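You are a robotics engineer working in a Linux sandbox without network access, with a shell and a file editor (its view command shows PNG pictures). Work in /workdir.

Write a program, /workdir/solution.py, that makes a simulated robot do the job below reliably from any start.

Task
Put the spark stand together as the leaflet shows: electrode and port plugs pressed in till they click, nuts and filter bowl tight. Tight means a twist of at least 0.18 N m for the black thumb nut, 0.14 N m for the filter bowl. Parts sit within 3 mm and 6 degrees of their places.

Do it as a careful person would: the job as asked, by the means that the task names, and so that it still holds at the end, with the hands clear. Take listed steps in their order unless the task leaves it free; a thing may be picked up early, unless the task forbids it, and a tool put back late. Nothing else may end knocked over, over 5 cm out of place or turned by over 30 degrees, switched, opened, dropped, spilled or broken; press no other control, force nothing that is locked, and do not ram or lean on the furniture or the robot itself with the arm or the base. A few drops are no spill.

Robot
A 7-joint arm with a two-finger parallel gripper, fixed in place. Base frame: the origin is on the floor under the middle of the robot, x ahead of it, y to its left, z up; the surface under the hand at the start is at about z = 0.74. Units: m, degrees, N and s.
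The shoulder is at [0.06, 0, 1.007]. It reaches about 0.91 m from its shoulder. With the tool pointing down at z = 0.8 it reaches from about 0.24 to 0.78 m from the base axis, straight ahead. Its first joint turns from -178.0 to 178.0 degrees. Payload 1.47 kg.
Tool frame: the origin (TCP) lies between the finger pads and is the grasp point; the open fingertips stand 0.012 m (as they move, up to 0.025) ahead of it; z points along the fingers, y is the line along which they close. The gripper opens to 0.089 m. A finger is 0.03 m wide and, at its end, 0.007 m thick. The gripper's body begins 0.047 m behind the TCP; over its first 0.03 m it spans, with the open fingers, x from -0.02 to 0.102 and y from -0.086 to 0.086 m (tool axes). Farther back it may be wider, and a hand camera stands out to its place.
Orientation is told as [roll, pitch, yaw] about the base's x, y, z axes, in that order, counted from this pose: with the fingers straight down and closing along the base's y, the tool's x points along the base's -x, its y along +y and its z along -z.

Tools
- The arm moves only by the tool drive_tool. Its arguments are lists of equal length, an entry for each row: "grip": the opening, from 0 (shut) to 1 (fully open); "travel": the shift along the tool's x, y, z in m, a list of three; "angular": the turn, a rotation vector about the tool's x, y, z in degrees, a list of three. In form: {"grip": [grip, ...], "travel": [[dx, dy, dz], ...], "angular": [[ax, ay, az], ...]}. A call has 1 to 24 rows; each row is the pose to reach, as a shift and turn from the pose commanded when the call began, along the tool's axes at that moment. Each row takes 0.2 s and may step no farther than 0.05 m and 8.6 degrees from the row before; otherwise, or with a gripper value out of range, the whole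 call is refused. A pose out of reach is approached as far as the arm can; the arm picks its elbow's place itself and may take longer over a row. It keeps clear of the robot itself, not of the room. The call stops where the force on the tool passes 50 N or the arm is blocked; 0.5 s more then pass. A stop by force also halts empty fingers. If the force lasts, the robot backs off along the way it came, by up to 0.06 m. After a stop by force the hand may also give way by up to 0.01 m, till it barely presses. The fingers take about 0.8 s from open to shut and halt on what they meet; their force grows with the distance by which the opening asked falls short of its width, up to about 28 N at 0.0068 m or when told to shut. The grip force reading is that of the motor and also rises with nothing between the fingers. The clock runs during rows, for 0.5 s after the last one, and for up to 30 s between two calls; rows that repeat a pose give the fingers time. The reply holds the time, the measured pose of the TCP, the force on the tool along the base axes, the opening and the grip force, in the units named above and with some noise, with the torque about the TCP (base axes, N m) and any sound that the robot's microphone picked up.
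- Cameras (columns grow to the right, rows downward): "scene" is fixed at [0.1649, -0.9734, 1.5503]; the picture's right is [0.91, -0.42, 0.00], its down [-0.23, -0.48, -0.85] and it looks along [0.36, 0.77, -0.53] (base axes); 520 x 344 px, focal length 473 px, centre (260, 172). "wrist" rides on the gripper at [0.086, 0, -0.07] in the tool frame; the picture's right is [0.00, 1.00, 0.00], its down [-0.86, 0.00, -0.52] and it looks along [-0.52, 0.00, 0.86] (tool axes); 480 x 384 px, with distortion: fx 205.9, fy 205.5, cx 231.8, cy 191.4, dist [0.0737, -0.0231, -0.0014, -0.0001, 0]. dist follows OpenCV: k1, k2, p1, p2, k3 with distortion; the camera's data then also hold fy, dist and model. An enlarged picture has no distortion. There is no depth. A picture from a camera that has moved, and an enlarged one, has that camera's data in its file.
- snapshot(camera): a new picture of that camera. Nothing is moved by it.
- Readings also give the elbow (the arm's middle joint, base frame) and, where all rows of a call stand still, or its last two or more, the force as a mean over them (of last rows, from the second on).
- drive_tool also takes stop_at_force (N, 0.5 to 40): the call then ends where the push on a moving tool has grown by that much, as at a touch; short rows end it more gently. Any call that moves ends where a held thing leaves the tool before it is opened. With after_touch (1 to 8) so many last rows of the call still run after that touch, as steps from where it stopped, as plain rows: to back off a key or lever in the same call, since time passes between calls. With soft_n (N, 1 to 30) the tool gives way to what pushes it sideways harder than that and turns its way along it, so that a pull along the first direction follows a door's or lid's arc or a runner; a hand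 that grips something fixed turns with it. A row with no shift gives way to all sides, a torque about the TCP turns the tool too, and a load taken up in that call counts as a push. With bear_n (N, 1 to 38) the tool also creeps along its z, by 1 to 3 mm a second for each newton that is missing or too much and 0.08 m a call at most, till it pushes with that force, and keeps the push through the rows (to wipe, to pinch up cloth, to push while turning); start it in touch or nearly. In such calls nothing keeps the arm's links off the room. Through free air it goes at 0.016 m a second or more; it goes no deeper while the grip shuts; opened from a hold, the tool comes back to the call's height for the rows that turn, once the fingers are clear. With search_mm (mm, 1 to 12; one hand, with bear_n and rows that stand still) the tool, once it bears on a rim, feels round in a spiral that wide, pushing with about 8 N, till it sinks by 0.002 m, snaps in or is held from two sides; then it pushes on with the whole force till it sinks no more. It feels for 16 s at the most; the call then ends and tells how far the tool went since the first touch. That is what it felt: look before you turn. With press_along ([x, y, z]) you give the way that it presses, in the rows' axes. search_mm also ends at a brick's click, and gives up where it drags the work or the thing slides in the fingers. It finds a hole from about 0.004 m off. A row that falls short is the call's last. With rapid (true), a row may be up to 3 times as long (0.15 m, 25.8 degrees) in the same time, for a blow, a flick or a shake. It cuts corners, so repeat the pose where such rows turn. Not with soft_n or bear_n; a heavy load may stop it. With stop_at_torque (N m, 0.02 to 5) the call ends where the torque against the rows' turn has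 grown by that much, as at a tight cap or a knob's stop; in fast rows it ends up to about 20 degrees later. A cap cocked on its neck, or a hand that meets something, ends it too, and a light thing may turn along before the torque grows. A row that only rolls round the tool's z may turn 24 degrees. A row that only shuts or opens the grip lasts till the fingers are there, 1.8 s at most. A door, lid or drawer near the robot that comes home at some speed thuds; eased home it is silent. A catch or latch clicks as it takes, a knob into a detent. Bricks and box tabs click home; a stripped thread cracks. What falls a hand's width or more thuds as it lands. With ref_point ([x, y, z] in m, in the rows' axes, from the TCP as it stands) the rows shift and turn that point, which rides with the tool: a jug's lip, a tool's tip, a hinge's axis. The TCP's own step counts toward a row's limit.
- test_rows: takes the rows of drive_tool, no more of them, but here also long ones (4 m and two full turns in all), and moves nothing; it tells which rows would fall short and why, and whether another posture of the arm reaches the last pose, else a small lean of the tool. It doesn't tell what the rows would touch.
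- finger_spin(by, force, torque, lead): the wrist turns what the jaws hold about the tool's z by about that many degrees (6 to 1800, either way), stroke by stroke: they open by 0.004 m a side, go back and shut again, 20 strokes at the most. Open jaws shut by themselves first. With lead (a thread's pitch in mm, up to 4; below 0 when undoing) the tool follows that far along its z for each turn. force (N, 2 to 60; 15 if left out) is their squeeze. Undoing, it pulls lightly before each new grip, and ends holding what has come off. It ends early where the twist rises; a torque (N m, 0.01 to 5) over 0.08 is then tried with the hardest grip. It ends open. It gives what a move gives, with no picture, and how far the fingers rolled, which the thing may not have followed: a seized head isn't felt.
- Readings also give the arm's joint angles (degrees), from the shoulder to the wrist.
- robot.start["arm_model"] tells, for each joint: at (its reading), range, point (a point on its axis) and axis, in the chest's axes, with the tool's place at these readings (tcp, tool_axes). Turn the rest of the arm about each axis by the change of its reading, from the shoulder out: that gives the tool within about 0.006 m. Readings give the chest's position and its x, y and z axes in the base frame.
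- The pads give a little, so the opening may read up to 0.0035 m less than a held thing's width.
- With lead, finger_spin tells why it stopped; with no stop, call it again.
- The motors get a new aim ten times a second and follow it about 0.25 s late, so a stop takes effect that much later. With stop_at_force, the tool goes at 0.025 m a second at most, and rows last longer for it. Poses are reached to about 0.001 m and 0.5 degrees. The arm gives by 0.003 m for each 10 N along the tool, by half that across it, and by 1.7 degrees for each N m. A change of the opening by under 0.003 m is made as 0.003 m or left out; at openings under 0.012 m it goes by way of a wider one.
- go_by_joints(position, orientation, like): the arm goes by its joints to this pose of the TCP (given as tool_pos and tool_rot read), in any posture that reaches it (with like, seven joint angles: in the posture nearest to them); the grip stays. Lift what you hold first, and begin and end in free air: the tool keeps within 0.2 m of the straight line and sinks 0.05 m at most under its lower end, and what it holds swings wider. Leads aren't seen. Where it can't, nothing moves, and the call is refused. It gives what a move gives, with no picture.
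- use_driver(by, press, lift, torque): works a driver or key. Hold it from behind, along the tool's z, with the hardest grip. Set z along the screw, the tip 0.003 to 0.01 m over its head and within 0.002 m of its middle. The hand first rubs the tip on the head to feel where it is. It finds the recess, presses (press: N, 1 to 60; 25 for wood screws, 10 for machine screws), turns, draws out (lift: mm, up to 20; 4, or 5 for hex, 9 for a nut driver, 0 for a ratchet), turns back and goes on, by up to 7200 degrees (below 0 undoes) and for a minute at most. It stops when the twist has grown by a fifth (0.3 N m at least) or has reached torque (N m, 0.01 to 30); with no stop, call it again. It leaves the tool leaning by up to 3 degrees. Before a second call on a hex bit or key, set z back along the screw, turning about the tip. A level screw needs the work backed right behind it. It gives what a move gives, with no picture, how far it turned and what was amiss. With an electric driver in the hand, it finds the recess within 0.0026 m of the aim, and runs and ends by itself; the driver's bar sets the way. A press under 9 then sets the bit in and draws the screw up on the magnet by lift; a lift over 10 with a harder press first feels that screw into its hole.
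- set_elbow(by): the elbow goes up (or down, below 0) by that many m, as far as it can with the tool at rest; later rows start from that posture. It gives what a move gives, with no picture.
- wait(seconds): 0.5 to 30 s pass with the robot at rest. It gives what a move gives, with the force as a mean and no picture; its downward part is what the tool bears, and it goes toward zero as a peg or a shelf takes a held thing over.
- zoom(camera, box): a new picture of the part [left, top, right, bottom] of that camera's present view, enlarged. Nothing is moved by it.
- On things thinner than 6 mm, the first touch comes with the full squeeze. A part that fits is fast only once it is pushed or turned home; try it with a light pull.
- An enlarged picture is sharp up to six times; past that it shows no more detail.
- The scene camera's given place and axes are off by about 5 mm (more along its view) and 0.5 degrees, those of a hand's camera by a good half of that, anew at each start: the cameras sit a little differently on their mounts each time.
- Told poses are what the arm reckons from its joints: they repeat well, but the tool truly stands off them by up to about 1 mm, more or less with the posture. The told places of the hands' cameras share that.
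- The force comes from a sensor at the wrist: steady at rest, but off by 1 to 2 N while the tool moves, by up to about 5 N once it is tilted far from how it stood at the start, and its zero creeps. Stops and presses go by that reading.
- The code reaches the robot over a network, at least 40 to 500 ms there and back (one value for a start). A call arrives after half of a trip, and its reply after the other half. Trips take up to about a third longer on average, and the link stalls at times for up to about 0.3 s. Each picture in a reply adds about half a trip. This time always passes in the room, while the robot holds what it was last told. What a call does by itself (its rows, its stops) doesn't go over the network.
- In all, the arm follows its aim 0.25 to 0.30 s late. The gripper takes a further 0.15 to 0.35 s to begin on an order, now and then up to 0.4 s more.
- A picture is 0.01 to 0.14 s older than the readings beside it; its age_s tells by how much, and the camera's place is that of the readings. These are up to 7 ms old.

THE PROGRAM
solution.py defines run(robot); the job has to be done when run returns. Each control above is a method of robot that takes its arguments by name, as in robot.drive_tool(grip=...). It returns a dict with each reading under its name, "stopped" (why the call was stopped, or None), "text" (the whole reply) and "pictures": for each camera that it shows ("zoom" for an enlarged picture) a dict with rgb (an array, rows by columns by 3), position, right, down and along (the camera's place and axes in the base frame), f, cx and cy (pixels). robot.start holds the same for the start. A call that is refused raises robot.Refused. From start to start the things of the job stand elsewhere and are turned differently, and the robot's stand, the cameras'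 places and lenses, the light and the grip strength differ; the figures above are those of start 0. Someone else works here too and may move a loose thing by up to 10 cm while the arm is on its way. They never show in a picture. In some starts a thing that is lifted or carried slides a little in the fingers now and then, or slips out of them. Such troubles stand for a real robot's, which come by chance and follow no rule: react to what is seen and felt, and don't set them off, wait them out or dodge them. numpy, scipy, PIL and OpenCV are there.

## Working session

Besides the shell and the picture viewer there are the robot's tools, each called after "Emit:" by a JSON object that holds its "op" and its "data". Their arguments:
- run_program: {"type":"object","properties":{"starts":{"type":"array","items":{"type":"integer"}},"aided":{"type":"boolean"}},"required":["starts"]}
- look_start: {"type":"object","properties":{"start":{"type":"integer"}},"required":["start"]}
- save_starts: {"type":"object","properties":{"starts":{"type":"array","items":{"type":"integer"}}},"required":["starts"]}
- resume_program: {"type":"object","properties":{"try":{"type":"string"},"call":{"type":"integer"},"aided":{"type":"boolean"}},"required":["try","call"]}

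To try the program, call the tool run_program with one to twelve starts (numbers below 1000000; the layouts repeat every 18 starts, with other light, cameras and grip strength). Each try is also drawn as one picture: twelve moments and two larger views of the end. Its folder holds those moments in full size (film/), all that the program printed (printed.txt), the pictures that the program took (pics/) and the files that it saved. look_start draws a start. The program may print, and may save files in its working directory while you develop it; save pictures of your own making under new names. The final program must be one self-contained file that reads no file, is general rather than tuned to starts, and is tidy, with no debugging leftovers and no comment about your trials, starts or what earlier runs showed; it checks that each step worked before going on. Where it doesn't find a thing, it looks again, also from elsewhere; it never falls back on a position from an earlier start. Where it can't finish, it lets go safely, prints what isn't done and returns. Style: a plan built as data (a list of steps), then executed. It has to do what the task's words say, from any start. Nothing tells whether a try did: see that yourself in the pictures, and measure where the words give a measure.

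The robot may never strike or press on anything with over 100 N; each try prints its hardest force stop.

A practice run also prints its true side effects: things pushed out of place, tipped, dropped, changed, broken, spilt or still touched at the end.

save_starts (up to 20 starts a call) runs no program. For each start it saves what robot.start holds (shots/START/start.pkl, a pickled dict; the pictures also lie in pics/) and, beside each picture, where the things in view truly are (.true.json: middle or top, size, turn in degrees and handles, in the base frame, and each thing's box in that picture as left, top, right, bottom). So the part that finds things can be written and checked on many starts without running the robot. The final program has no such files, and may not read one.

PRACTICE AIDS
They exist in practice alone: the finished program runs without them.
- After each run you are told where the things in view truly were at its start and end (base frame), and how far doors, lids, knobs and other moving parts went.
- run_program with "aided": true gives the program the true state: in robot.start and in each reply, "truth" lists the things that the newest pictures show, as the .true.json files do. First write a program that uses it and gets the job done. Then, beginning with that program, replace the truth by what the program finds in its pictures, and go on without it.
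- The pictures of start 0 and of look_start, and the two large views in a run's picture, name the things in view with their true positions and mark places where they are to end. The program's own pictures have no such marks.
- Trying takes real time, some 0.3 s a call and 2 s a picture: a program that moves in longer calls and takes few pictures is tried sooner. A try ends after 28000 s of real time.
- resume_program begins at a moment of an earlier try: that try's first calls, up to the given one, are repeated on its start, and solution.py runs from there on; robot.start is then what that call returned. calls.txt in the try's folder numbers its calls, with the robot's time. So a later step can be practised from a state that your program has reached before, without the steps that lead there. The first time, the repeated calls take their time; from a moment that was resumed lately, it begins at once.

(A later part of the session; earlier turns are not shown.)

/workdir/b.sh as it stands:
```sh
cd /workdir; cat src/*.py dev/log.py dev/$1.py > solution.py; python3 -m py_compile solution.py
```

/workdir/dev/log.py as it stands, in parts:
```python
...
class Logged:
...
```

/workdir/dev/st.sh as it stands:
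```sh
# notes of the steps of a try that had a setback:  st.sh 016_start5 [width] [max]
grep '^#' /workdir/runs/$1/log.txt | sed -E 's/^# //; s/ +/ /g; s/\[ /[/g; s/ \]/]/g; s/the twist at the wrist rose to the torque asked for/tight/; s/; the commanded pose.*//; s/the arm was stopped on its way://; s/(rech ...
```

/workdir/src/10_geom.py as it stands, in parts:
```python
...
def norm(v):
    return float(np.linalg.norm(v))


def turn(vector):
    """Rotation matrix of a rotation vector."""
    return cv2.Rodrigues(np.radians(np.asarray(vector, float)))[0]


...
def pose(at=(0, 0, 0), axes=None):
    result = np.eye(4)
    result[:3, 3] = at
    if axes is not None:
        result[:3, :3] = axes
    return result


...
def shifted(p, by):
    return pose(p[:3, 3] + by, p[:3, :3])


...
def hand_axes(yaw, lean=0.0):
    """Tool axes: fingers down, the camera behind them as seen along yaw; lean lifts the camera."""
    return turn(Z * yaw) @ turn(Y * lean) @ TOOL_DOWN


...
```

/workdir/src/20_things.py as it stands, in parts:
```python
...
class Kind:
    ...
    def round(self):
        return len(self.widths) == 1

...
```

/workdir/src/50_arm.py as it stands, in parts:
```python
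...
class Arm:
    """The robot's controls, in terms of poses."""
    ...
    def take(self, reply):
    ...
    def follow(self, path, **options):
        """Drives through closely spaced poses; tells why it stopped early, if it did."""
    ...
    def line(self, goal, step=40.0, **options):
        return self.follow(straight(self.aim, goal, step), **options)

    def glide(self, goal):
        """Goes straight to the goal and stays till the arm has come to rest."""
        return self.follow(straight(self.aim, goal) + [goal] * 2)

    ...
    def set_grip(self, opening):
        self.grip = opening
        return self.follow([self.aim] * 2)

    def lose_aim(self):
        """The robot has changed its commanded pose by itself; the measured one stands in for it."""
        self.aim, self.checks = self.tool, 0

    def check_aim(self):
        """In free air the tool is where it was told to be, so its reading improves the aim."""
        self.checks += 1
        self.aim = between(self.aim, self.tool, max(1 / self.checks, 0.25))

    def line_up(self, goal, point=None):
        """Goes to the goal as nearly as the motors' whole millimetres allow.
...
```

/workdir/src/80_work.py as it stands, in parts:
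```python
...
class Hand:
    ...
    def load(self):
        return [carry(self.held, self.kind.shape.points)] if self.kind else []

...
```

```bash
cd /workdir && cat src/00_head.py src/20_things.py
```

```text
"""Puts the spark stand together as its leaflet shows."""

import contextlib
import functools
import itertools
import math
from dataclasses import dataclass, field

import cv2
import numpy as np
from scipy.ndimage import maximum_filter1d
from scipy.spatial.transform import Rotation

# ---------------------------------------------------------------------------
# What the things look like. Each has its origin under its middle, z up.
# ---------------------------------------------------------------------------

TABLE_HEIGHT = 740.0
BORE, STUDS, SLOT, FILTER_HEAD = (-52, 12), ((-92, 12), (-12, 12)), (30, 22), (88, 24)
PORT_IN, PORT_OUT = (32, -40), (92, -40)

BASE = Shape(
    [block(*BORE, 107.6, 57.6, 16, 40), block(*SLOT, 17.7, 41.5, 16, 36.1),
     Lathe([(23.7, 16), (23.7, 23.9), (15.2, 23.9), (15.2, 31.3), (4.45, 31.3), (4.45, 41.7), (3.5, 43.2)],
           (*FILTER_HEAD, 0)),
     *[Lathe([(4.35, 40), (4.35, 68.4), (2.9, 68.4), (2.9, 94.4), (2.3, 95.3)], (*at, 0)) for at in STUDS],
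     *[rod(9, 16, 28.2, *at) for at in (PORT_IN, PORT_OUT)],
     *[block(at[0], -58, 40.1, 9.15, 16.4, 16.4) for at in (PORT_IN, PORT_OUT)],
     block(-52, -43, 100.3, 12.4, 16.4, 16.4)],
    holes=[rod(15.2, 22.3, 40, *BORE), block(*SLOT, 8.6, 32.5, 16, 36.1),
           *[Lathe([(4.1, 16), (4.1, 27.3), (5.0, 28.2)], (*at, 0)) for at in (PORT_IN, PORT_OUT)]],
    plain=[block(0, 0, 250, 140, 0, 16)])

BOARD_THICKNESS = 10.0
BOARD = block(0, 0, 190, 230, 0, BOARD_THICKNESS)
CHAMBER_BOARD = Shape([BOARD, Lathe([(16, 10), (16, 14), (11, 14), (11, 28)], (50, -75, 0))],
                      holes=[rod(6.3, 14, 28, 50, -75)],
                      plain=[rod(18, 10, 20, 45, -5), block(0, 72, 80, 30, 10, 20)])
ARGON_BOARD = Shape([BOARD, rod(12, 10, 22, 12, -75), rod(12, 10, 22, 67, -75)],
                    holes=[rod(4.7, 10, 22, 12, -75), rod(4.7, 10, 22, 67, -75)],
                    plain=[block(43, 0, 6, 24, 10, 20), block(57, 0, 6, 24, 10, 20)])

SHEET_SIZE, SHEET_SLOPE = (420.0, 297.0), 63.0
LEAFLET = Shape([Box((-210, y, 0), (210, y + 9, (y + 9) * math.tan(math.radians(SHEET_SLOPE))))
                 for y in range(0, 135, 9)] + [Box((-210, 135, 0), (210, 195, 10))])


@dataclass(frozen=True, eq=False)
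class Kind:
    """A kind of loose part."""

    name: str
    shape: Shape
    colour: str
    widths: tuple           # across its x and y where it is gripped; one value if it is round
    waist: tuple            # the heights between which it can be gripped
    tip: float              # where the fingertips best end when it is taken from above
    either_end: bool = False

    @property
    def round(self):
        return len(self.widths) == 1

    @property
    def height(self):
        return float(self.shape.points[:, 2].max())


def bore(radius, height, flare, depth):
    return Lathe([(radius + flare, 0), (radius, depth), (radius, height - depth), (radius + flare, height)])


PLUG_SHAPE = Shape([Lathe([(3, 0), (4, 1), (4, 10), (9, 10), (9, 27), (8, 28)])])
INSULATOR = Kind("ceramic insulator",
                 Shape([Lathe([(13.9, 0), (15, 1.6), (15, 32.4), (13.9, 34)])], [bore(6.2, 34, 1.0, 1.8)]),
                 "white", (30,), (2, 32), 20, either_end=True)
ELECTRODE = Kind("brass electrode",
                 Shape([rod(5.9, 0, 45), Lathe([(3, 45), (3, 47.6), (0.75, 51)])]),
                 "brass", (12,), (2, 45), 35)
SEAL = Kind("sealing ring", Shape([rod(25, 0, 5)], [bore(15.5, 5, 0.85, 0.9)]),
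            "black", (50,), (0, 5), -1.8, either_end=True)
CHAMBER_RING = Kind("copper chamber ring", Shape([rod(20.9, 0, 24)], [bore(15.4, 24, 1.0, 1.0)]),
                    "copper", (42,), (0, 24), 6, either_end=True)
PLATE = Kind("sample table plate",
             Shape([block(0, 0, 105.8, 51.8, 0, 8)], [rod(6.7, 0, 8), rod(3.4, 0, 8, -40), rod(3.4, 0, 8, 40)]),
             "white", (106, 52), (0, 8), -7, either_end=True)
NUT = Kind("black thumb nut",
           Shape([Lathe([(8.5, 0), (8.5, 5), (13.6, 5.5), (13.6, 14.2), (13, 15)])], [rod(3.3, 0, 15)]),
           "black", (27.5,), (5, 15), 3)
SLIDE = Kind("window slide", Shape([block(0, 0, 7.9, 31.9, 0, 42)]), "yellow", (8, 32), (0, 42), 24)
CARTRIDGE = Kind("filter cartridge", Shape([rod(11.9, 0, 36)], [rod(4.7, 0, 36)]),
                 "white", (23.5,), (0, 36), 14, either_end=True)
BOWL = Kind("filter bowl", Shape([Lathe([(21, 0), (21, 49), (17, 53)])], [rod(17, 0, 48)]),
            "green", (42,), (0, 49), 27)
BLUE_PLUG = Kind("blue port plug", PLUG_SHAPE, "blue", (18,), (10, 28), 12)
RED_PLUG = Kind("red port plug", PLUG_SHAPE, "red", (18,), (10, 28), 12)

TALLEST_PART = 65.0
SLIDE_WINDOW = 13.0

FULL_OPENING = 88.9
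PAD_WIDTH, PAD_LENGTH = 30.0, 37.0
CAMERA_ON_TOOL = pose((86, 0, -70), np.array([[0, -0.8556, -0.5176], [1, 0, 0], [0, -0.5176, 0.8556]]))


def fingertip(opening):
    """How far the fingertips stand ahead of the TCP: their links swing forward as they close."""
    return math.sqrt(55.0 ** 2 - (opening / 2 - 9) ** 2) - 30.0


def finger_boxes(opening):
    tip, inner = fingertip(opening), opening / 2
    spans = [(16, 7, tip - 40, tip), (12, 13, tip - 45, tip - 12), (13, 22, tip - 50, tip - 31),
             (13, 33, tip - 65, tip - 45), (13, 42, tip - 80, tip - 54)]
    return [Box((-half, min(side * inner, side * (inner + thick)), back),
                (half, max(side * inner, side * (inner + thick)), front))
            for half, thick, back, front in spans for side in (-1, 1)]


HAND_BODY = [Box((-24, -52, -85), (24, 52, -47)), Box((-40, -55, -150), (40, 55, -85)),
             Box((-60, -22, -140), (-36, 22, -82))]
CAMERA_BODY = [Box((70, -15, -100), (103, 15, -61)), Box((30, -6, -135), (85, 6, -90))]


@functools.lru_cache(maxsize=None)
def hand_skin(opening):
    """Points spread over the hand at a (whole) opening."""
    return np.vstack([box.skin(4.0 if i < 4 else 7.0) for i, box in enumerate(finger_boxes(opening))]
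                     + [box.skin(9.0) for box in HAND_BODY + CAMERA_BODY])
```

```bash
cd /workdir && cat src/50_arm.py
```

```text
# ---------------------------------------------------------------------------
# The arm and the room it moves in.
# ---------------------------------------------------------------------------

OUT_OF_REACH = "out of reach"


class Setback(Exception):
    """Something did not go as meant; the step is looked at and tried afresh."""


class Relief:
    """Height map of the table and of what stands on it."""

    CELL, BORDER = 1.5, 90.0

    def __init__(self, things, table):
        pieces = [carry(place, piece) for shape, place in things for piece in shape.pieces]
        spread = np.vstack(pieces or [np.zeros((1, 3))])[:, :2]
        self.origin = spread.min(0) - self.BORDER
        columns, rows = ((spread.max(0) + self.BORDER - self.origin) / self.CELL).astype(int)
        heights = np.full((rows, columns), table, np.float32)
        for piece in sorted(pieces, key=lambda p: p[:, 2].max()):
            cells = np.rint((piece[:, :2] - self.origin) / self.CELL).astype(np.int32)
            cv2.fillConvexPoly(heights, cv2.convexHull(cells), float(piece[:, 2].max()))
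        self.table, self.grown = table, {0: heights}

    def height(self, points, margin=0):
        """The height of the highest thing within the margin of each point."""
        if margin not in self.grown:
            size = 2 * round(margin / self.CELL) + 1
            form = cv2.MORPH_ELLIPSE if margin < 20 else cv2.MORPH_RECT
            self.grown[margin] = cv2.dilate(self.grown[0], cv2.getStructuringElement(form, (size, size)))
        heights = self.grown[margin]
        cells = np.rint((points[..., :2] - self.origin) / self.CELL).astype(int)
        return heights[cells[..., 1].clip(0, heights.shape[0] - 1), cells[..., 0].clip(0, heights.shape[1] - 1)]

    def level_round(self, spot):
        """The height of the ground close round a spot, whatever peg or stud stands on the spot itself."""
        return float(np.median(self.height(spot + 12.5 * np.array([heading(a) for a in range(0, 360, 40)]))))

    def hides(self, points, eye):
        """Which of the points the map hides from the eye."""
        rays = points[:, None] + unit(eye - points)[:, None] * np.arange(2.0, 90.0, 2.5)[:, None]
        return (rays[..., 2] < self.height(rays) - 0.5).any(1)

    def headroom(self, tools, points, margin, floor=0.0):
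        """For each tool pose, by how much points that ride on the tool stay over the map and a floor."""
        result = []
        for tool in tools:
            placed = carry(tool, points)
            result.append((placed[:, 2] - np.maximum(self.height(placed, margin), floor)).min())
        return np.array(result)

    def elbow_room(self, tool, points):
        """How far points on the tool stay from things beside them (coarsely); 0 if they touch."""
        placed, room = carry(tool, points), 0
        for margin in (1.5, 3, 6, 10):
            if (placed[:, 2] - self.height(placed, margin)).min() < 0.9:
                break
            room = margin
        return room


class Kinematics:
    """The arm's joints, for telling which poses it takes with ease."""

    LOW = np.array([-165.0, -100, -165, 40, -160, -85, -162])
    HIGH = np.array([165.0, 100, 165, 170, 160, 160, 162])

    def __init__(self, start):
        model = start["arm_model"]
        chest = pose(np.multiply(start["chest position"], 1000), np.transpose(start["chest axes"]))
        self.readings = np.array(model["at"])
        self.pivots = carry(chest, np.multiply(model["point"], 1000))
        self.axes = unit(model["axis"]) @ chest[:3, :3].T
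        self.tool = chest @ pose(np.multiply(model["tcp"], 1000), squared_up(np.transpose(model["tool_axes"])))
        self.shoulder = self.pivots[0]

    def forward(self, joints):
        """Tool poses, joint pivots and joint axes for many sets of joint angles."""
        count = len(joints)
        rotation, offset = np.tile(np.eye(3), (count, 1, 1)), np.zeros((count, 3))
        pivots, axes = np.zeros((2, count, 7, 3))
        for j in range(7):
            axes[:, j] = rotation @ self.axes[j]
            pivots[:, j] = rotation @ self.pivots[j] + offset
            step = Rotation.from_rotvec(axes[:, j] * (joints[:, j, None] - self.readings[j]), degrees=True)
            rotation = step.as_matrix() @ rotation
            offset = step.apply(offset - pivots[:, j]) + pivots[:, j]
        tools = np.tile(np.eye(4), (count, 1, 1))
        tools[:, :3, :3] = rotation @ self.tool[:3, :3]
        tools[:, :3, 3] = rotation @ self.tool[:3, 3] + offset
        return tools, pivots, axes

    def solve(self, goals):
        """Elbow-up joint angles for each goal, the pivots, and the degrees left to the nearest limit."""
        goals = np.asarray(goals)
        joints = np.tile([0.0, 25, 0, 90, 0, 65, 0], (len(goals), 1))
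        wrists = goals[:, :3, 3] - 200 * goals[:, :3, 2] - self.shoulder
        joints[:, 0] = np.degrees(np.arctan2(wrists[:, 1], wrists[:, 0]))
        joints[:, 6] = wrapped(180 + joints[:, 0] - [yaw_and_tilt(goal)[0] for goal in goals])
        free = [0, 1, 3, 4, 5, 6]
        for _ in range(25):
            tools, pivots, axes = self.forward(joints)
            twist = Rotation.from_matrix(goals[:, :3, :3] @ tools[:, :3, :3].transpose(0, 2, 1)).as_rotvec()
            error = np.c_[goals[:, :3, 3] - tools[:, :3, 3], 300 * twist]
            miss = np.linalg.norm(error, axis=1)
            if miss.max() < 0.5:
                break
            slope = np.concatenate([np.cross(axes, tools[:, None, :3, 3] - pivots), 300 * axes], 2)[:, free]
            damped = slope @ slope.transpose(0, 2, 1) + np.eye(6) * (100 + 30 * miss)[:, None, None]
            joints[:, free] += np.degrees(np.linalg.solve(damped, slope @ error[..., None])[..., 0]).clip(-25, 25)
            joints[:, 3] = np.maximum(joints[:, 3], 28)
        joints[:, 6] = wrapped(joints[:, 6])
        slack = np.minimum(joints - self.LOW, self.HIGH - joints)
        slack[miss > 2] = -99
        return joints, pivots, slack


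def squared_up(matrix):
    u, _, v = np.linalg.svd(matrix)
    return u @ v


def yaw_and_tilt(tool):
    """Splits the tool's attitude into a yaw and a tilt (a rotation vector in the yawed frame)."""
    attitude = tool[:3, :3] @ TOOL_DOWN
    tilt = swing(Z, attitude[:, 2])
    yaw = bearing((tilt.T @ attitude)[:, 0])
    return yaw, turn(-yaw * Z) @ turn_of(tilt)


def between(start, goal, share):
    rotation = turn(turn_of(start[:3, :3].T @ goal[:3, :3]) * share)
    return pose(start[:3, 3] + share * (goal[:3, 3] - start[:3, 3]), start[:3, :3] @ rotation)


def straight(start, goal, step=40.0):
    count = max(norm(goal[:3, 3] - start[:3, 3]) / step, norm(turn_of(inverse(start) @ goal)) / 7.5)
    count = max(1, math.ceil(count))
    return [between(start, goal, (i + 1) / count) for i in range(count)]


class Arm:
    """The robot's controls, in terms of poses."""

    def __init__(self, robot):
        self.robot = robot
        self.kinematics = Kinematics(robot.start)
        self.heard, self.trail = "", []
        self.take(robot.start)
        self.aim, self.checks = self.tool, 3
        self.grip = self.opening

    def take(self, reply):
        attitude = Rotation.from_euler("xyz", reply["tool_rot"], degrees=True).as_matrix()
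        self.tool = pose(np.multiply(reply["tool_pos"], 1000), attitude @ TOOL_DOWN)
        self.joints = np.array(reply["joint angles"])
        self.opening = reply["opening"] * 1000
        self.trail.append((self.tool[:3, 3], self.opening))
        self.force = np.array(reply.get("mean force", reply["wrist_force"]))
        self.heard += str(reply.get("heard") or "")
        return reply

    def follow(self, path, **options):
        """Drives through closely spaced poses; tells why it stopped early, if it did."""
        for first in range(0, len(path), 24):
            rows = [inverse(self.aim) @ goal for goal in path[first:first + 24]]
            reply = self.take(self.robot.drive_tool(
                grip=[min(self.grip / FULL_OPENING, 1.0)] * len(rows),
                travel=[(row[:3, 3] / 1000).tolist() for row in rows],
                angular=[turn_of(row).tolist() for row in rows], **options))
            last = path[first + len(rows) - 1]
            self.aim = pose(last[:3, 3], squared_up(last[:3, :3]))
            stop = reply["stopped"] or (OUT_OF_REACH if OUT_OF_REACH in reply["text"] else None)
            if stop or "bear_n" in options:
                self.lose_aim()
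            if stop:
                return stop
        return None

    def line(self, goal, step=40.0, **options):
        return self.follow(straight(self.aim, goal, step), **options)

    def glide(self, goal):
        """Goes straight to the goal and stays till the arm has come to rest."""
        return self.follow(straight(self.aim, goal) + [goal] * 2)

    def bear(self, force, rows=8, **options):
        """Pushes straight down with a force."""
        down = self.aim[:3, :3].T @ -Z
        return self.follow([self.aim] * rows, bear_n=force, press_along=down.tolist(), **options)

        self.grip = opening
        return self.follow([self.aim] * 2)

    def lose_aim(self):
        """The robot has changed its commanded pose by itself; the measured one stands in for it."""
        self.aim, self.checks = self.tool, 0

    def check_aim(self):
        """In free air the tool is where it was told to be, so its reading improves the aim."""
        self.checks += 1
        self.aim = between(self.aim, self.tool, max(1 / self.checks, 0.25))

    def line_up(self, goal, point=None):
        """Goes to the goal as nearly as the motors' whole millimetres allow.

        Given a point ahead of the tool, a slight tilt takes up what it is still off sideways.
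        """
        reference = np.zeros(3) if point is None else point
        stop = self.glide(goal)
        for _ in range(3):
            miss = carry(goal, reference) - carry(self.tool, reference)
            if stop or abs(miss).max() < 0.7:
                break
            stop = self.glide(shifted(self.aim, np.where(abs(miss) > 0.6, np.rint(miss), 0)))
        miss = (carry(goal, reference) - carry(self.tool, reference)) * (1, 1, 0)
        if point is not None and not stop and norm(miss) > 0.25:
            lever = self.tool[:3, :3] @ point
            tilt = np.degrees(np.cross(lever, miss) / (lever @ lever)).clip(-1, 1) * (1, 1, 0)
            stop = self.glide(nudged(self.aim, np.r_[0, 0, 0, tilt]))
        return stop

    def ease(self, tools, relief):
        """For each tool pose, its joint angles and how many degrees it is from being awkward."""
        joints, pivots, slack = self.kinematics.solve(tools)
        wrist = np.stack([pivots[:, 5], pivots[:, 6], (pivots[:, 3] + 3 * pivots[:, 5]) / 4], 1)
        low = (wrist[..., 2] - relief.height(wrist, 55)).min(1) < 70
        return joints, np.where(low, -99, slack.min(1))

    def routes(self, goal):
        """Level ways to the goal, as lists of poses: the direct one, then one nearer to the robot."""
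        (yaw, tilt), (end_yaw, end_tilt) = yaw_and_tilt(self.aim), yaw_and_tilt(goal)
        start, end = self.aim[:3, 3], goal[:3, 3]
        joints = self.kinematics.solve([goal])[0][0]
        sweep = wrapped(bearing(end - self.kinematics.shoulder) - bearing(start - self.kinematics.shoulder))
        expected = yaw + sweep - (joints[6] - self.joints[6])
        end_yaw = expected + wrapped(end_yaw - expected)
        first, last = np.r_[start, yaw, tilt], np.r_[end, end_yaw, end_tilt]
        level = np.r_[1, 1, 1, 1, 0, 0, 0]

        def drawn_in(stop):
            out = np.r_[stop[:2], 0.0]
            return np.r_[stop[:3] - unit(out) * (norm(out) - np.clip(norm(out), 420, 560)), stop[3:]] * level

        wide_swing = abs(end_yaw - yaw) > 60 and max(norm(tilt), norm(end_tilt)) > 30
        for stops in ([first, first * level, last * level, last] if wide_swing else [first, last],
                      [first, drawn_in(first), drawn_in(last), last]):
            route = [self.aim]
            for a, b in zip(stops, stops[1:]):
                count = math.ceil(max(norm((b - a)[:3]) / 35, norm((b - a)[3:]) / 7.5, 1))
                route += [pose(s[:3], turn(Z * s[3]) @ turn(s[4:]) @ TOOL_DOWN)
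                          for s in np.linspace(a, b, count + 1)[1:]]
            yield route

    def way(self, goal, relief, load):
        """Poses that lead up, across and down to the goal, clear of any part that may have been moved."""
        body = np.vstack([hand_skin(round(self.opening)), *load])
        floors = (TALLEST_PART, 0) if norm(goal[:2, 3] - self.aim[:2, 3]) > 60 else (0,)
        choices = []
        for floor, route in itertools.product(floors, self.routes(goal)):
            heights = np.array([p[2, 3] for p in route])
            needed = heights - relief.headroom(route, body, 18, relief.table + floor) + 16
            rising, falling = np.maximum.accumulate(needed), np.maximum.accumulate(needed[::-1])[::-1]
            heights = np.maximum(heights, maximum_filter1d(np.minimum(rising, falling), 7, mode="nearest"))
            route = [shifted(p, Z * (height - p[2, 3])) for p, height in zip(route, heights)]
            choices.append((self.kinematics.solve(route)[2][:, :6].min(), route))
            if choices[-1][0] > -1:
                break
        path, here = [], self.aim
        for there in max(choices, key=lambda choice: choice[0])[1] + [goal]:
            if not np.allclose(here, there, atol=1e-3):
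                path += straight(here, there)
            here = there
        return path + [goal] * 2

    def twisted(self):
        """Whether the shoulder or the wrist has drifted far from the posture that the planning counts on."""
        drift = abs(self.joints - self.kinematics.solve([self.tool])[0][0])
        return drift[2] > 80 or drift[4] > 100

    def untwist(self):
        """Takes up the elbow-up posture anew, high over the near side of the table."""
        ahead = bearing(self.tool[:3, 3])
        clear = pose(heading(ahead) * 480 + Z * (TABLE_HEIGHT + 330), hand_axes(ahead + 180))
        self.line(shifted(self.aim, Z * np.clip(clear[2, 3] - self.aim[2, 3], 0, 90)))
        self.line(pose(clear[:3, 3], self.aim[:3, :3]))
        self.take(self.robot.go_by_joints(
            position=(clear[:3, 3] / 1000).tolist(), orientation=[0.0, 0.0, wrapped(ahead + 180)],
            like=self.kinematics.solve([clear])[0][0].tolist()))
        self.lose_aim()
        note("untwist", self.joints.round())

    def travel(self, goal, relief, load=()):
        if not load and self.twisted():
            self.untwist()
        stop = self.follow(self.way(goal, relief, load))
        if stop == OUT_OF_REACH:
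            self.untwist()
            stop = self.follow(self.way(goal, relief, load))
        if stop:
            raise Setback(f"the arm was stopped on its way: {stop}")
        self.check_aim()
```

```bash
cd /workdir && grep -ho "'heard': '[^']*'" runs/01[5-7]_start*/log.txt | sort | uniq -c; grep -h -A0 'spun' runs/017_start*/log.txt | sed -E 's/the twist at the wrist rose to the torque asked for/tight/' | awk '{print $3,$4,$NF}' | grep tight | tr '\n' ';'; echo; grep -h 'finge' runs/017_start36/log.txt | sed -E 's/ q\[[^]]*\]//' | cut -c1-330; python3 - <<'E'
import json,glob
f=glob.glob('/workdir/shots/0/pics/*scene*.true.json')[0]
t=json.load(open(f)); t=t['things'] if isinstance(t,dict) else t
print([x for x in t if 'nut' in x['name']][0])
E
tail -3 runs/017_start36/calls.txt | cut -c1-200
```

```text
      1 'heard': 'pop'
     73 'heard': 'snap'
      2 'heard': 'thud'
-4.7 tight 271.0;-5.4 tight 145.0;-4.9 tight 1029.0;-6.4 tight 322.0;-6.6 tight 183.0;-4.2 tight 1039.0;-3.6 tight 324.0;-8.3 tight 182.0;-3.3 tight 1029.0;-5.2 tight 273.0;-4.1 tight 183.0;-5.5 tight 1040.0;-5.9 tight 302.0;-4.7 tight 145.0;-5.0 tight 1038.0;-5.4 tight 296.0;-4.7 tight 182.0;-4.7 tight 1039.0;-5.3 tight 287.0;-6.3 tight 182.0;-6.1 tight 1.0;-8.5 tight 322.0;-3.8 tight 182.0;-4.5 tight 1029.0;-5.4 tight 298.0;-4.7 tight 183.0;-4.6 tight 2.0;-2.6 tight 322.0;-4.7 tight 192.0;-4.2 tight 1.0;
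176 411.3 finge {'by': 1800, 'force': 15, 'torque': 0.26, 'lead': 1.0} -> [660.9, 101.1, 848.1] [0.5, -0.4, 12.8] F[-0.65, 0.46, 0.86] T[-0.09, -0.1, 0.01] o41.6 g0.1 {'fingers rolled': 1080.0, 'strokes': 7}
177 473.0 finge {'by': 1800, 'force': 15, 'torque': 0.26, 'lead': 1.0} -> [661.7, 101.8, 845.9] [0.0, -0.6, 12.5] F[-1.84, 0.21, 1.05] T[-0.06, -0.23, 0.01] o41.1 g0.0 {'fingers rolled': 900.0, 'strokes': 6}
178 509.6 finge {'by': 1800, 'force': 15, 'torque': 0.26, 'lead': 1.0} -> [660.3, 101.5, 845.7] [-0.6, 0.7, 126.5] F[-1.86, 0.55, 1.31] T[-0.1, -0.29, 0.01] o39.2 g0.2 {'stopped': 'the twist at the wrist rose to the torque asked for', 'fingers rolled': 273.0, 'strokes': 4}
214 631.7 finge {'by': 1800, 'force': 15, 'torque': 0.26, 'lead': 1.0} -> [657.8, 21.2, 849.4] [0.7, -0.1, -2.2] F[-1.2, 0.5, 1.03] T[-0.12, -0.28, 0.0] o41.6 g0.1 {'fingers rolled': 1080.0, 'strokes': 7}
215 694.7 finge {'by': 1800, 'force': 15, 'torque': 0.26, 'lead': 1.0} -> [658.1, 20.9, 847.2] [0.7, 0.1, -2.3] F[-1.44, 0.58, 1.58] T[-0.09, -0.22, 0.01] o42.0 g0.1 {'fingers rolled': 900.0, 'strokes': 6}
216 728.9 finge {'by': 1800, 'force': 15, 'torque': 0.26, 'lead': 1.0} -> [657.9, 20.9, 847.1] [-0.5, -0.2, 160.5] F[-1.21, 0.23, 1.55] T[-0.04, -0.18, 0.01] o39.2 g0.1 {'stopped': 'the twist at the wrist rose to the torque asked for', 'fingers rolled': 183.0, 'strokes': 4}
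296 936.9 finge {'by': 1800, 'force': 15, 'torque': 0.2, 'lead': 2.0} -> [665.8, -79.2, 815.8] [-0.1, 0.1, 60.0] F[-0.72, 0.86, 1.48] T[-0.15, -0.09, 0.01] o62.0 g0.1 {'stopped': 'the twist at the wrist rose to the torque asked for', 'fingers rolled': 1040.0, 'strokes': 8}
{'name': 'black thumb nut', 'centre': [0.672, -0.222, 0.757], 'size': [0.028, 0.028, 0.015], 'yaw': 37.0, 'tilt': 0, 'foot_top_z': [0.75, 0.765], 'box': [313, 245, 325, 255]}
399 1126.4 s drive_tool
400 1127.4 s drive_tool
401 1128.9 s drive_tool
```

```bash
cd /workdir && cat src/60_bench.py src/70_grasps.py
```

```text
# ---------------------------------------------------------------------------
# Looking round, and keeping track of what is where.
# ---------------------------------------------------------------------------

class Eye:
    """The hand's camera."""

    def __init__(self, arm):
        self.arm = arm
        self.lens = arm.robot.start["pictures"]["wrist"]
        self.bracket = inverse(arm.tool) @ told_pose(self.lens)
        self.mount, self.cast = np.eye(4), None

    def picture(self, point=None, span=None):
        """The whole view, or an enlarged one that is span wide at the point."""
        height, width = self.lens["rgb"].shape[:2]
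        box = np.array([0.0, 0.0, width, height])
        if point is not None:
            seen = carry(inverse(self.arm.tool @ self.bracket @ self.mount), point)
            centre = seen[:2] / seen[2] * self.lens["f"] + (self.lens["cx"], self.lens["cy"])
            size = box[2:] * np.clip(self.lens["f"] * span / seen[2] / width, 1 / 6, 1)
            corner = np.clip(centre - size / 2, 0, box[2:] - size)
            box = np.r_[corner, corner + size]
        picture = self.arm.robot.zoom(camera="wrist", box=box.tolist())["pictures"]["zoom"]
        if self.cast is None:
            self.cast = colour_cast(picture["rgb"])
        return View(picture, told_pose(picture) @ inverse(self.bracket), self.arm.opening, self.mount, self.cast)

    def stations(self, point, distance, relief):
        """Tool poses from which the point is in plain view, with their joint angles and a cost for each."""
        tools, costs = [], []
        for yaw, lean, (across, up), stretch in itertools.product(
                range(0, 360, 30), (-15, 5, 30), ((0, -6), (-24, -14), (24, -14)), (1.0, 1.6)):
            attitude = hand_axes(bearing(point) + yaw, lean)
            ray = unit([math.tan(math.radians(across)), math.tan(math.radians(up)), 1])
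            tools.append(pose(point - attitude @ carry(CAMERA_ON_TOOL, ray * distance * stretch), attitude))
            costs.append(60 * (stretch - 1) + 0.2 * abs(across) + 0.2 * abs(lean - 5))
        tools, costs = np.array(tools), np.array(costs)
        joints, ease = self.arm.ease(tools, relief)
        usable = ease > 4
        usable[usable] = relief.headroom(tools[usable], hand_skin(89), 18) > 20
        costs = costs + [40 * relief.hides(point[None] + 6 * Z, (tool @ CAMERA_ON_TOOL)[:3, 3])[0] for tool in tools]
        return tools[usable], joints[usable], costs[usable]

    def look(self, point, span, distance, relief, count, unlike=()):
        """Pictures of a point from well separated directions, the first of them from above."""
        tools, joints, costs = self.stations(point, distance, relief)
        if not len(tools):
            raise Setback("a spot cannot be looked at")
        directions = unit((tools @ CAMERA_ON_TOOL)[:, :3, 3] - point)
        slants, views = np.degrees(np.arccos(directions[:, 2])), []
        for _ in range(count):
            earlier = [unit(view.eye - point) for view in [*unlike, *views]]
            if earlier:
                apart = np.degrees(np.arccos((directions @ np.transpose(earlier)).max(1).clip(-1, 1)))
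                dislike = 3 * np.maximum(45 - apart, 0) + 2 * np.maximum(slants - 45, 0)
            else:
                dislike = 2 * np.maximum(slants - 10, 0)
            effort = 0.15 * abs(joints - self.arm.joints).max(1)
            self.arm.travel(tools[(costs + dislike + effort).argmin()], relief)
            views.append(self.picture(point, span))
        return views


class Bench:
    """What is known of the table and of the things on it."""

    def __init__(self, eye, wanted):
        self.eye, self.arm = eye, eye.arm
        self.wanted = list(wanted)      # the kinds of the parts that are still to be fitted
        self.base = None
        self.boards, self.leaflet = [], []
        self.loose, self.fitted = [], []
        self.mistaken = []
        self.overview, self.surveyed = None, False

    def assembly(self):
        return [(part.kind.shape, self.base @ part.place) for part in self.fitted]

    def fixed(self):
        return [(BASE, self.base)] + self.boards + self.leaflet + self.assembly()

    def floor(self):
        """Relief of all that a loose part may lie on."""
        return Relief([(BASE, self.base)] + self.boards + self.assembly(), self.table)

    def relief(self, without=None):
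        loose = [(part.kind.shape, part.place) for part in self.loose if part is not without]
        return Relief(self.fixed() + loose, self.table)

    @property
    def table(self):
        return self.base[2, 3]

    def rise_to_overview(self, direction):
        tall = Relief([], TABLE_HEIGHT + 160)
        self.arm.travel(pose(heading(direction) * 470 + Z * (TABLE_HEIGHT + 390), hand_axes(direction + 180, 28)), tall)
        self.overview = self.eye.picture()

    def find_fixed_things(self):
        """Finds the base, the boards and the leaflet from high above."""
        ahead = 0 if self.base is None else bearing(self.base[:3, 3])
        for aside in (0, 20, -20, 45, -45, 75, -75):
            self.rise_to_overview(ahead + aside)
            base = find_base(self.overview, Relief(self.assembly(), TABLE_HEIGHT))
            if base is not None:
                break
        else:
            raise Setback("the base is not to be seen")
        if abs(wrapped(bearing(base[:3, 3]) - ahead - aside)) > 8:
            self.rise_to_overview(bearing(base[:3, 3]))
        self.base = base if self.base is None else pose(np.r_[base[:2, 3], self.table], base[:3, :3])
        self.boards = find_boards(self.overview, self.eye.picture)
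        leaflet = find_leaflet(self.overview)
        if leaflet is None:
            leaflet = pose(base[:3, 3] + 140 * heading(bearing(base[:3, 3])), turn(Z * (bearing(base[:3, 3]) - 90)))
        self.leaflet = [(LEAFLET, leaflet)]

    def calibrate(self):
        """Looks at the base from all round, to learn just how the camera sits and where the base is."""
        middle, relief, views = self.base[:3, 3] + 30 * Z, self.relief(), []
        for yaw, lean, distance in ((180, 20, 250), (-100, -10, 230), (-35, 15, 210), (35, 0, 260), (100, 5, 210)):
            attitude = hand_axes(bearing(middle) + yaw, lean)
            tools = [pose(middle - attitude @ carry(CAMERA_ON_TOOL, unit((0, -0.14, 1)) * (distance + more)), attitude)
                     for more in (0, 40, 80)]
            usable = (self.arm.ease(tools, relief)[1] > 0) & (relief.headroom(tools, hand_skin(89), 18) > 35)
            if usable.any():
                self.arm.travel(tools[usable.argmax()], relief)
                views.append(self.eye.picture(middle, 290))
        mount, base, support = calibrate(views, self.base, Relief(self.assembly(), self.table))
        if len(views) < 3 or support < 0.45:
            raise Setback("the base does not look as it should")
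        self.eye.mount, self.base = mount, base
        self.overview.remount(mount)

    def plausible(self, part):
        """Whether a part could be there: not inside anything, and not in mid-air."""
        core = carry(part.place, part.kind.shape.middle + 0.6 * (part.kind.shape.points - part.kind.shape.middle))
        buried = np.any([shape.holds(carry(inverse(place), core)) for shape, place in self.fixed()], 0)
        mistaken = any(kind is part.kind and norm(spot - part.middle) < 10 for kind, spot in self.mistaken)
        foot = carry(part.place, part.kind.shape.points)[:, 2].min() - self.table
        return np.mean(buried) < 0.4 and -8 < foot < 100 and not mistaken

    def sightings(self, kind, views):
        """All that could be a part of this kind in a pair of views."""
        floor, backdrop = self.floor(), Relief(self.leaflet, self.table)
        for first, view in enumerate(views):
            for pixel in blobs(kind, view, 7):
                if not backdrop.hides(view.ground(pixel, self.table + 12)[None], view.eye)[0]:
                    starts = guesses(kind, views[first:] + views[:first], pixel, floor)
                    part = best_fit([start for start in starts if self.plausible(start)][:3], views, floor)
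                    if part and part.merit > 0.45 and self.plausible(part):
                        yield part

    def survey(self, spots, span=430):
        """Looks round the spots for loose parts; what is known of other places is kept."""
        for spot in spots:
            spot = np.r_[spot[:2], self.table + 20]
            views = self.eye.look(spot, span, 330, self.relief(), 2)
            found = [part for part in self.loose
                     if not all(view.shows(view.project(part.middle), 40) for view in views)]
            for kind in dict.fromkeys(self.wanted):
                found += self.sightings(kind, views)
            self.loose = []
            for part in sorted(found, key=lambda part: -part.merit):
                apart = all(norm(part.middle - other.middle) > 0.4 * (min(part.kind.widths) + min(other.kind.widths))
                            for other in self.loose)
                if apart and len(self.known(part.kind)) < self.wanted.count(part.kind):
                    self.loose.append(part)

    def known(self, kind):
        return [part for part in self.loose if part.kind is kind]

    def examine(self, part):
        """Looks closely at a part; gives it as it now stands, or None if it is not there."""
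        kind, relief = part.kind, self.relief()
        floor, cover = self.floor(), self.relief(without=part)
        span, views = 2 * kind.shape.reach + 60, []
        for count, enough in ((2, 0.72), (1, 0.62), (1, 0.5)):
            views += self.eye.look(part.middle, span, 170, relief, count, views)
            found = find_near(part, views, floor, cover)
            if found.merit < 0.35 or found.merit > enough:
                break
        self.loose.remove(part)
        if found.merit < 0.5 or not self.plausible(found):
            return None
        self.loose.append(found)
        return found

    def search_spots(self, last_seen):
        """Lists of spots to look round for a missing part, each list farther afield than the one before."""
        base, ahead = self.base[:3, 3], bearing(self.base[:3, 3])
        if last_seen is not None:
            yield [last_seen]
        for _, place in self.boards:
            yield [place[:3, 3]]
        yield [base]
        for aside, out in ((0, 380), (35, 420), (-35, 420), (40, 680), (-40, 680), (15, 740), (-15, 740)):
            yield [heading(ahead + aside) * out]

    def locate(self, kind, last_seen=None):
        """A loose part of this kind, seen from close by just now."""
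        searches = self.search_spots(last_seen)
        while True:
            for part in sorted(self.known(kind), key=lambda part: -part.merit):
                found = self.examine(part)
                if found:
                    return found
                self.mistaken.append((kind, part.middle))
                if last_seen is None:
                    last_seen = part.middle
                    searches = self.search_spots(last_seen)
            spots = next(searches, None)
            if spots is None:
                self.mistaken = []
                raise Setback(f"the {kind.name} is not to be seen")
            self.survey(spots)

    def free_spots(self, near):
        """Spots of bare table to stand a part on, the handiest first."""
        cell = 10.0
        grid = level_grid(heading(bearing(self.base[:3, 3])) * 450, 400, cell, self.table)
        bare = (self.overview.overhead(["table"], grid)[0] > 0.3) & (self.relief().height(grid, 6) < self.table + 2)
        bare = cv2.morphologyEx(np.uint8(bare), cv2.MORPH_CLOSE, np.ones((2, 2)))
        room = cv2.distanceTransform(np.pad(bare, 1), cv2.DIST_L2, 5)[1:-1, 1:-1] * cell
        out = np.linalg.norm(grid[..., :2], axis=-1)
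        cost = (0.15 * np.linalg.norm(grid - near, axis=-1) + abs(out - np.clip(out, 390, 520))
                + 3 * np.maximum(100 - room, 0) + 1e4 * (room < 45))
        spots = []
        while len(spots) < 4 and cost.min() < 1e4:
            spots.append(grid[np.unravel_index(cost.argmin(), cost.shape)])
            cost[np.linalg.norm(grid - spots[-1], axis=-1) < 110] = 1e4
        return spots

# ---------------------------------------------------------------------------
# Choosing how to take a part so that it can also be set down.
# ---------------------------------------------------------------------------

@dataclass(frozen=True)
class Grasp:
    """A way to hold a part. Slant is the angle between the fingers and the part's axis."""

    held: np.ndarray        # the part's pose in the tool's frame
    width: float
    slant: float
    cost: float


@dataclass(frozen=True)
class Stance:
    """A pose of the hand at a part, with the opening that there is room for."""

    tool: np.ndarray
    opening: float
    cost: float


@functools.lru_cache(maxsize=None)
def grasps(kind, slant):
    """Grasps that close along the part's y, the best first."""
    width, found = kind.widths[-1], []
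    attitude = turn(Y * slant) @ TOOL_DOWN
    heights = np.linspace(*kind.waist, 41)
    lines = heights[:, None] * Z + np.array([0] if kind.round else [0, -2.5, 2.5])[:, None, None] * X
    if slant == 0:
        tips = [(kind.tip + more) * Z for more in (0, 3, -3, 6, 9, 13)]
    else:
        step = 1.5 if np.ptp(kind.waist) < 20 or kind is SLIDE else 3.0
        tips = [x * X + z * Z for x in np.arange(-15, 15.1, step)
                for z in np.arange(kind.waist[0] - 6, kind.waist[1] + 9, step)]
    for rank, tip in enumerate(tips):
        across, _, ahead = np.moveaxis((lines - tip) @ attitude, -1, 0)
        covered = max((abs(across) < PAD_WIDTH / 2 - 1) & (ahead < -0.4) & (ahead > -PAD_LENGTH), key=np.sum)
        contact = covered.mean() * np.ptp(kind.waist)
        held = inverse(pose(tip - attitude[:, 2] * fingertip(width), attitude))
        if contact >= min(5.5, 0.55 * np.ptp(kind.waist)) and carry(held, kind.shape.points)[:, 2].min() > -36:
            off_centre = abs(heights[covered].mean() - heights.mean()) + abs(tip[0]) / 5
            cost = 6 * rank if slant == 0 else 10 + 1.5 * max(20 - contact, 0) + 0.5 * off_centre
            found.append(Grasp(held, width, slant, cost))
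    return sorted(found, key=lambda grasp: grasp.cost)


def equivalents(kind, place, step=15):
    """The poses in which a part looks the same as in this one, chosen so that its y is level."""
    places = [place]
    if kind.either_end and place[2, 2] < 0.3:
        places.append(place @ pose(kind.height * Z, turn(Y * 180)))
    result = []
    for place in places:
        spins = (0, 180)
        if kind.round:
            level = bearing(place[2, :2]) if abs(place[2, 2]) < 0.999 else 0.0
            spins = level + (np.arange(0, 360, step) if abs(place[2, 2]) > 0.85 else
                             np.array([0, 180, 15, -15, 165, 195]))
        result += [place @ pose(axes=turn(Z * spin)) for spin in spins]
    return result


class Reach:
    """Rates poses of the hand at a part that may stand in any of several poses."""

    def __init__(self, arm, places, relief, gaps):
        self.arm, self.places, self.relief, self.gaps = arm, np.array(places), relief, gaps
        self.eased = {}

    def costs(self, grasp):
        """How awkward the arm is for each of the poses; all grasps of one slant are much alike in that."""
        if grasp.slant not in self.eased:
            tools = self.places @ inverse(grasp.held)
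            costs = np.full(len(tools), np.inf)
            downward = tools[:, 2, 2] < -0.42
            if downward.any():
                joints, ease = self.arm.ease(tools[downward], self.relief)
                ease = np.minimum(ease, self.arm.ease(pose(45 * Z) @ tools[downward], self.relief)[1])
                lean = np.degrees(np.arccos(-tools[downward, 2, 2].clip(-1, 1)))
                costs[downward] = np.where(ease > -1, np.maximum(20 - ease, 0) + 0.04 * abs(joints[:, 6])
                                           + 0.1 * lean + 40 * abs(tools[downward, 2, 1]), np.inf)
            self.eased[grasp.slant] = costs
        return self.eased[grasp.slant]

    def best(self, grasp):
        """The best stance for a grasp, or None."""
        costs, best = self.costs(grasp), None
        for index in np.argsort(costs):
            if costs[index] >= (best.cost if best else np.inf):
                break
            tool = self.places[index] @ inverse(grasp.held)
            if self.relief.elbow_room(tool, hand_skin(round(grasp.width))) == 0:
                continue
            for rank, gap in enumerate(self.gaps):
                opening = min(round(grasp.width + gap), 88)
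                room = self.relief.elbow_room(tool, hand_skin(opening))
                cost = costs[index] + 8 * rank + 40 / max(room, 1e-6) - 4
                if room and (best is None or cost < best.cost):
                    best = Stance(tool, opening, cost)
        return best


def plan_move(kind, taking, setting, slants):
    """The best (grasp, stance to take it, stance to set it down) over the slants, or None."""
    best, lowest = None, np.inf
    for slant in slants:
        for grasp in grasps(kind, slant):
            floor = grasp.cost + taking.costs(grasp).min()
            if floor >= lowest or floor + setting.costs(grasp).min() >= lowest:
                break
            take = taking.best(grasp)
            put = take and setting.best(grasp)
            if put and grasp.cost + take.cost + put.cost < lowest:
                best, lowest = (grasp, take, put), grasp.cost + take.cost + put.cost
    return best
```

```bash
cd /workdir && cat > dev/x2.py <<'E'
def run(robot):
    global LOG
    LOG=Logged(robot); arm=Arm(LOG)
    spots=[('nut',(661,101),848-2.5,40),('nut',(658,21),848-1.5,40),('bowl',(666,-79),816,58)]
    for name,xy,z,op in spots:
        arm.grip=op
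        goal=pose((*xy,z),hand_axes(180+(0 if name=='bowl' else 90)))
        arm.line(shifted(arm.aim,Z*max(0,930-arm.aim[2,3])))
        arm.glide(pose((*xy,930),goal[:3,:3])); arm.check_aim()
        arm.line(goal,step=6,stop_at_force=6); arm.line_up(goal)
        arm.set_grip(0); arm.follow([arm.aim]*4,soft_n=1); arm.lose_aim()
        r=arm.take(LOG.wait(seconds=1)); t0=r['torque'][2]; out=[]
        for k in range(1,30):
            arm.follow([arm.aim@pose(axes=turn(Z*1.0))]*3); r=LOG.last
            yaw=[t['yaw'] for t in LOG.now if name in t['name'] and norm(np.array(t['centre'][:2])*1000-xy)<8]
            out.append(f"{r['torque'][2]-t0:.2f}/{yaw[0] if yaw else '?'}")
            if abs(r['torque'][2]-t0)>0.34: break
        print(name,round(arm.opening,1),' '.join(out),arm.heard)
        arm.set_grip(op)
    arm.line(shifted(arm.aim,Z*80))
E
sh b.sh x2; grep -n 'def hand_axes' -A6 src/10_geom.py
```

```text
77:def hand_axes(yaw, lean=0.0):
78-    """Tool axes: fingers down, the camera behind them as seen along yaw; lean lifts the camera."""
79-    return turn(Z * yaw) @ turn(Y * lean) @ TOOL_DOWN
80-
81-
82-class Lathe:
83-    """A turned solid, given by its outline of (radius, height) from bottom to top."""
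```

Emit:
{"op": "resume_program", "data": {"try": "017_start36", "call": 401, "aided": true}}

```text
start 36: the program ran to its end; ended at 1242 s after 75 calls; force stops 0; side effects: none; picture: runs/018_start36/film.png
truly, at the start (base frame, m): spark stand base middle [0.647, 0.01, 0.788], turned -92.0 degrees; ceramic insulator middle [0.54, 0.353, 0.767], turned -96.0 degrees; sealing ring middle [0.632, 0.233, 0.762], turned -91.0 degrees; copper chamber ring middle [0.634, 0.328, 0.762], turned -91.0 degrees; sample table plate middle [0.71, 0.277, 0.764], turned -91.0 degrees; window slide middle [0.64, -0.3, 0.771], turned -90.0 degrees; filter cartridge middle [0.62, -0.167, 0.768], turned -56.0 degrees; brass electrode middle [0.562, 0.23, 0.779], turned -91.0 degrees; black thumb nut middle [0.672, -0.222, 0.757], turned 37.0 degrees; black thumb nut middle [0.712, -0.158, 0.757], turned -8.0 degrees; filter bowl middle [0.566, -0.21, 0.771], turned 2.0 degrees; blue port plug middle [0.544, -0.156, 0.759], turned 72.0 degrees; red port plug middle [0.752, -0.341, 0.759], turned 21.0 degrees; electrode rest middle [0.562, 0.23, 0.759], turned -91.0 degrees; spark chamber board middle [0.638, 0.278, 0.75], turned -91.0 degrees
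truly, at the end (base frame, m): spark stand base middle [0.647, 0.01, 0.788], turned -92.0 degrees; sealing ring middle [0.659, 0.06, 0.782], turned -49.0 degrees; copper chamber ring middle [0.659, 0.06, 0.797], turned -63.0 degrees; sample table plate middle [0.658, 0.061, 0.813], turned -92.0 degrees; window slide middle [0.666, -0.021, 0.779], turned -92.0 degrees; black thumb nut middle [0.658, 0.021, 0.824], turned 50.0 degrees; black thumb nut middle [0.661, 0.101, 0.824], turned -85.0 degrees; filter bowl middle [0.666, -0.079, 0.791], turned -59.0 degrees; blue port plug middle [0.604, -0.021, 0.772], turned 170.0 degrees; red port plug middle [0.602, -0.081, 0.772], turned 166.0 degrees; argon line board middle [0.64, -0.25, 0.75], turned -90.0 degrees; plug stand middle [0.565, -0.262, 0.756], turned -90.0 degrees; spark stand leaflet middle [0.901, 0.002, 0.873], turned -88.0 degrees; plug stand middle [0.565, -0.317, 0.756], turned -90.0 degrees; electrode rest middle [0.562, 0.23, 0.759], turned -91.0 degrees; spark chamber board middle [0.638, 0.278, 0.75], turned -91.0 degrees
nut 26.0 0.08/-76.0 0.06/-76.0 0.06/-76.0 0.01/-76.0 0.01/-76.0 0.01/-76.0 0.17/-76.0 0.25/-76.0 0.24/-77.0 0.21/-77.0 0.24/-78.0 0.22/-79.0 0.23/-80.0 0.23/-81.0 0.23/-82.0 0.21/-83.0 0.21/-84.0 0.28/-85.0 0.36/-85.0 
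nut 26.0 0.13/50.0 0.18/50.0 0.18/50.0 0.16/50.0 0.13/50.0 0.12/50.0 0.12/50.0 0.06/50.0 0.03/50.0 0.07/50.0 0.01/50.0 -0.01/50.0 -0.01/50.0 -0.01/51.0 0.07/51.0 0.14/50.0 0.24/50.0 0.36/50.0 
bowl 42.0 0.23/-51.0 0.24/-52.0 0.21/-53.0 0.25/-54.0 0.21/-55.0 0.25/-56.0 0.24/-57.0 0.26/-58.0 0.34/-59.0 0.57/-59.0
```

```bash
cd /workdir && grep -E ' wait ' runs/018_start36/log.txt | sed -E 's/ q\[[^]]*\]//' | cut -c1-200; python3 - <<'E'
s=open('/workdir/dev/x2.py').read()
a=s.index("        for k in range(1,30):"); b=s.index("        print(name")
s=s[:a]+'''        for d,n,lim in ((-4,18,0.6),(3,36,0.45)):
          for k in range(n):
            arm.follow([arm.aim@pose(axes=turn(Z*d))]*3); r=LOG.last
            yaw=[t['yaw'] for t in LOG.now if name in t['name'] and norm(np.array(t['centre'][:2])*1000-xy)<8]
            out.append(f"{r['torque'][2]*100:.0f}/{yaw[0] if yaw else 0:.0f}")
            if abs(r['torque'][2])>lim: break
          out.append('|')
'''+s[b:]
s=s.replace("('nut',(658,21),848-1.5,40),","")
open('/workdir/dev/x2.py','w').write(s)
E
sh b.sh x2
```

```text
7 1143.4 wait {'seconds': 1} -> [660.7, 101.2, 845.5] [-0.3, 0.0, -90.2] F[0.86, 1.13, 1.4] T[-0.18, 0.13, -0.05] o27.3 g28.4 
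37 1185.6 wait {'seconds': 1} -> [657.6, 21.1, 846.8] [0.1, 0.1, -90.3] F[-1.25, 1.13, 1.25] T[-0.16, -0.04, -0.02] o27.5 g27.9 
63 1225.9 wait {'seconds': 1} -> [665.9, -79.1, 816.5] [0.1, -0.3, -179.9] F[-0.17, 1.42, 1.32] T[-0.22, -0.03, 0.01] o42.0 g27.8 
```

Emit:
{"op": "resume_program", "data": {"try": "017_start36", "call": 401, "aided": true}}

```text
start 36: the program ran to its end; ended at 1291 s after 117 calls; force stops 0; side effects: none; picture: runs/019_start36/film.png
truly, at the start (base frame, m): spark stand base middle [0.647, 0.01, 0.788], turned -92.0 degrees; ceramic insulator middle [0.54, 0.353, 0.767], turned -96.0 degrees; sealing ring middle [0.632, 0.233, 0.762], turned -91.0 degrees; copper chamber ring middle [0.634, 0.328, 0.762], turned -91.0 degrees; sample table plate middle [0.71, 0.277, 0.764], turned -91.0 degrees; window slide middle [0.64, -0.3, 0.771], turned -90.0 degrees; filter cartridge middle [0.62, -0.167, 0.768], turned -56.0 degrees; brass electrode middle [0.562, 0.23, 0.779], turned -91.0 degrees; black thumb nut middle [0.672, -0.222, 0.757], turned 37.0 degrees; black thumb nut middle [0.712, -0.158, 0.757], turned -8.0 degrees; filter bowl middle [0.566, -0.21, 0.771], turned 2.0 degrees; blue port plug middle [0.544, -0.156, 0.759], turned 72.0 degrees; red port plug middle [0.752, -0.341, 0.759], turned 21.0 degrees; electrode rest middle [0.562, 0.23, 0.759], turned -91.0 degrees; spark chamber board middle [0.638, 0.278, 0.75], turned -91.0 degrees
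truly, at the end (base frame, m): spark stand base middle [0.647, 0.01, 0.788], turned -92.0 degrees; sealing ring middle [0.659, 0.06, 0.782], turned -49.0 degrees; copper chamber ring middle [0.659, 0.06, 0.797], turned -63.0 degrees; sample table plate middle [0.658, 0.061, 0.813], turned -92.0 degrees; window slide middle [0.666, -0.021, 0.779], turned -92.0 degrees; black thumb nut middle [0.658, 0.021, 0.824], turned 51.0 degrees; black thumb nut middle [0.661, 0.101, 0.824], turned -101.0 degrees; filter bowl middle [0.666, -0.079, 0.791], turned -59.0 degrees; blue port plug middle [0.604, -0.021, 0.772], turned 170.0 degrees; red port plug middle [0.602, -0.081, 0.772], turned 166.0 degrees; argon line board middle [0.64, -0.25, 0.75], turned -90.0 degrees; plug stand middle [0.565, -0.262, 0.756], turned -90.0 degrees; spark stand leaflet middle [0.901, 0.002, 0.873], turned -88.0 degrees; plug stand middle [0.565, -0.317, 0.756], turned -90.0 degrees; electrode rest middle [0.562, 0.23, 0.759], turned -91.0 degrees; spark chamber board middle [0.638, 0.278, 0.75], turned -91.0 degrees
nut 26.0 -8/-72 -4/-68 -7/-64 -18/-60 -15/-56 -14/-52 -13/-48 -16/-44 -13/-40 -21/-36 -14/-32 -16/-28 -16/-24 -10/-20 -13/-16 -11/-12 -9/-8 -4/-4 | 1/-4 -5/-4 9/-5 12/-8 9/-11 11/-14 14/-17 9/-20 11/-23 10/-26 14/-29 17/-31 19/-34 21/-37 23/-40 22/-43 20/-46 22/-49 20/-51 23/-54 22/-57 27/-60 27/-63 25/-66 31/-69 25/-72 31/-75 30/-78 33/-80 29/-83 29/-87 34/-89 30/-92 34/-95 41/-98 37/-100 | 
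bowl 41.6 -17/-47 -10/-43 -7/-39 -3/-35 -1/-31 1/-27 0/-23 -1/-19 -1/-15 0/-11 -1/-7 2/-3 -1/1 1/5 0/9 -1/13 -1/17 1/21 | 2/18 0/16 3/13 3/10 3/7 2/4 1/1 4/-2 2/-5 3/-8 1/-11 3/-14 2/-18 4/-21 1/-23 3/-26 1/-29 5/-33 8/-35 10/-38 13/-41 17/-44 18/-47 20/-50 22/-53 24/-56 29/-59 55/-59 |
```

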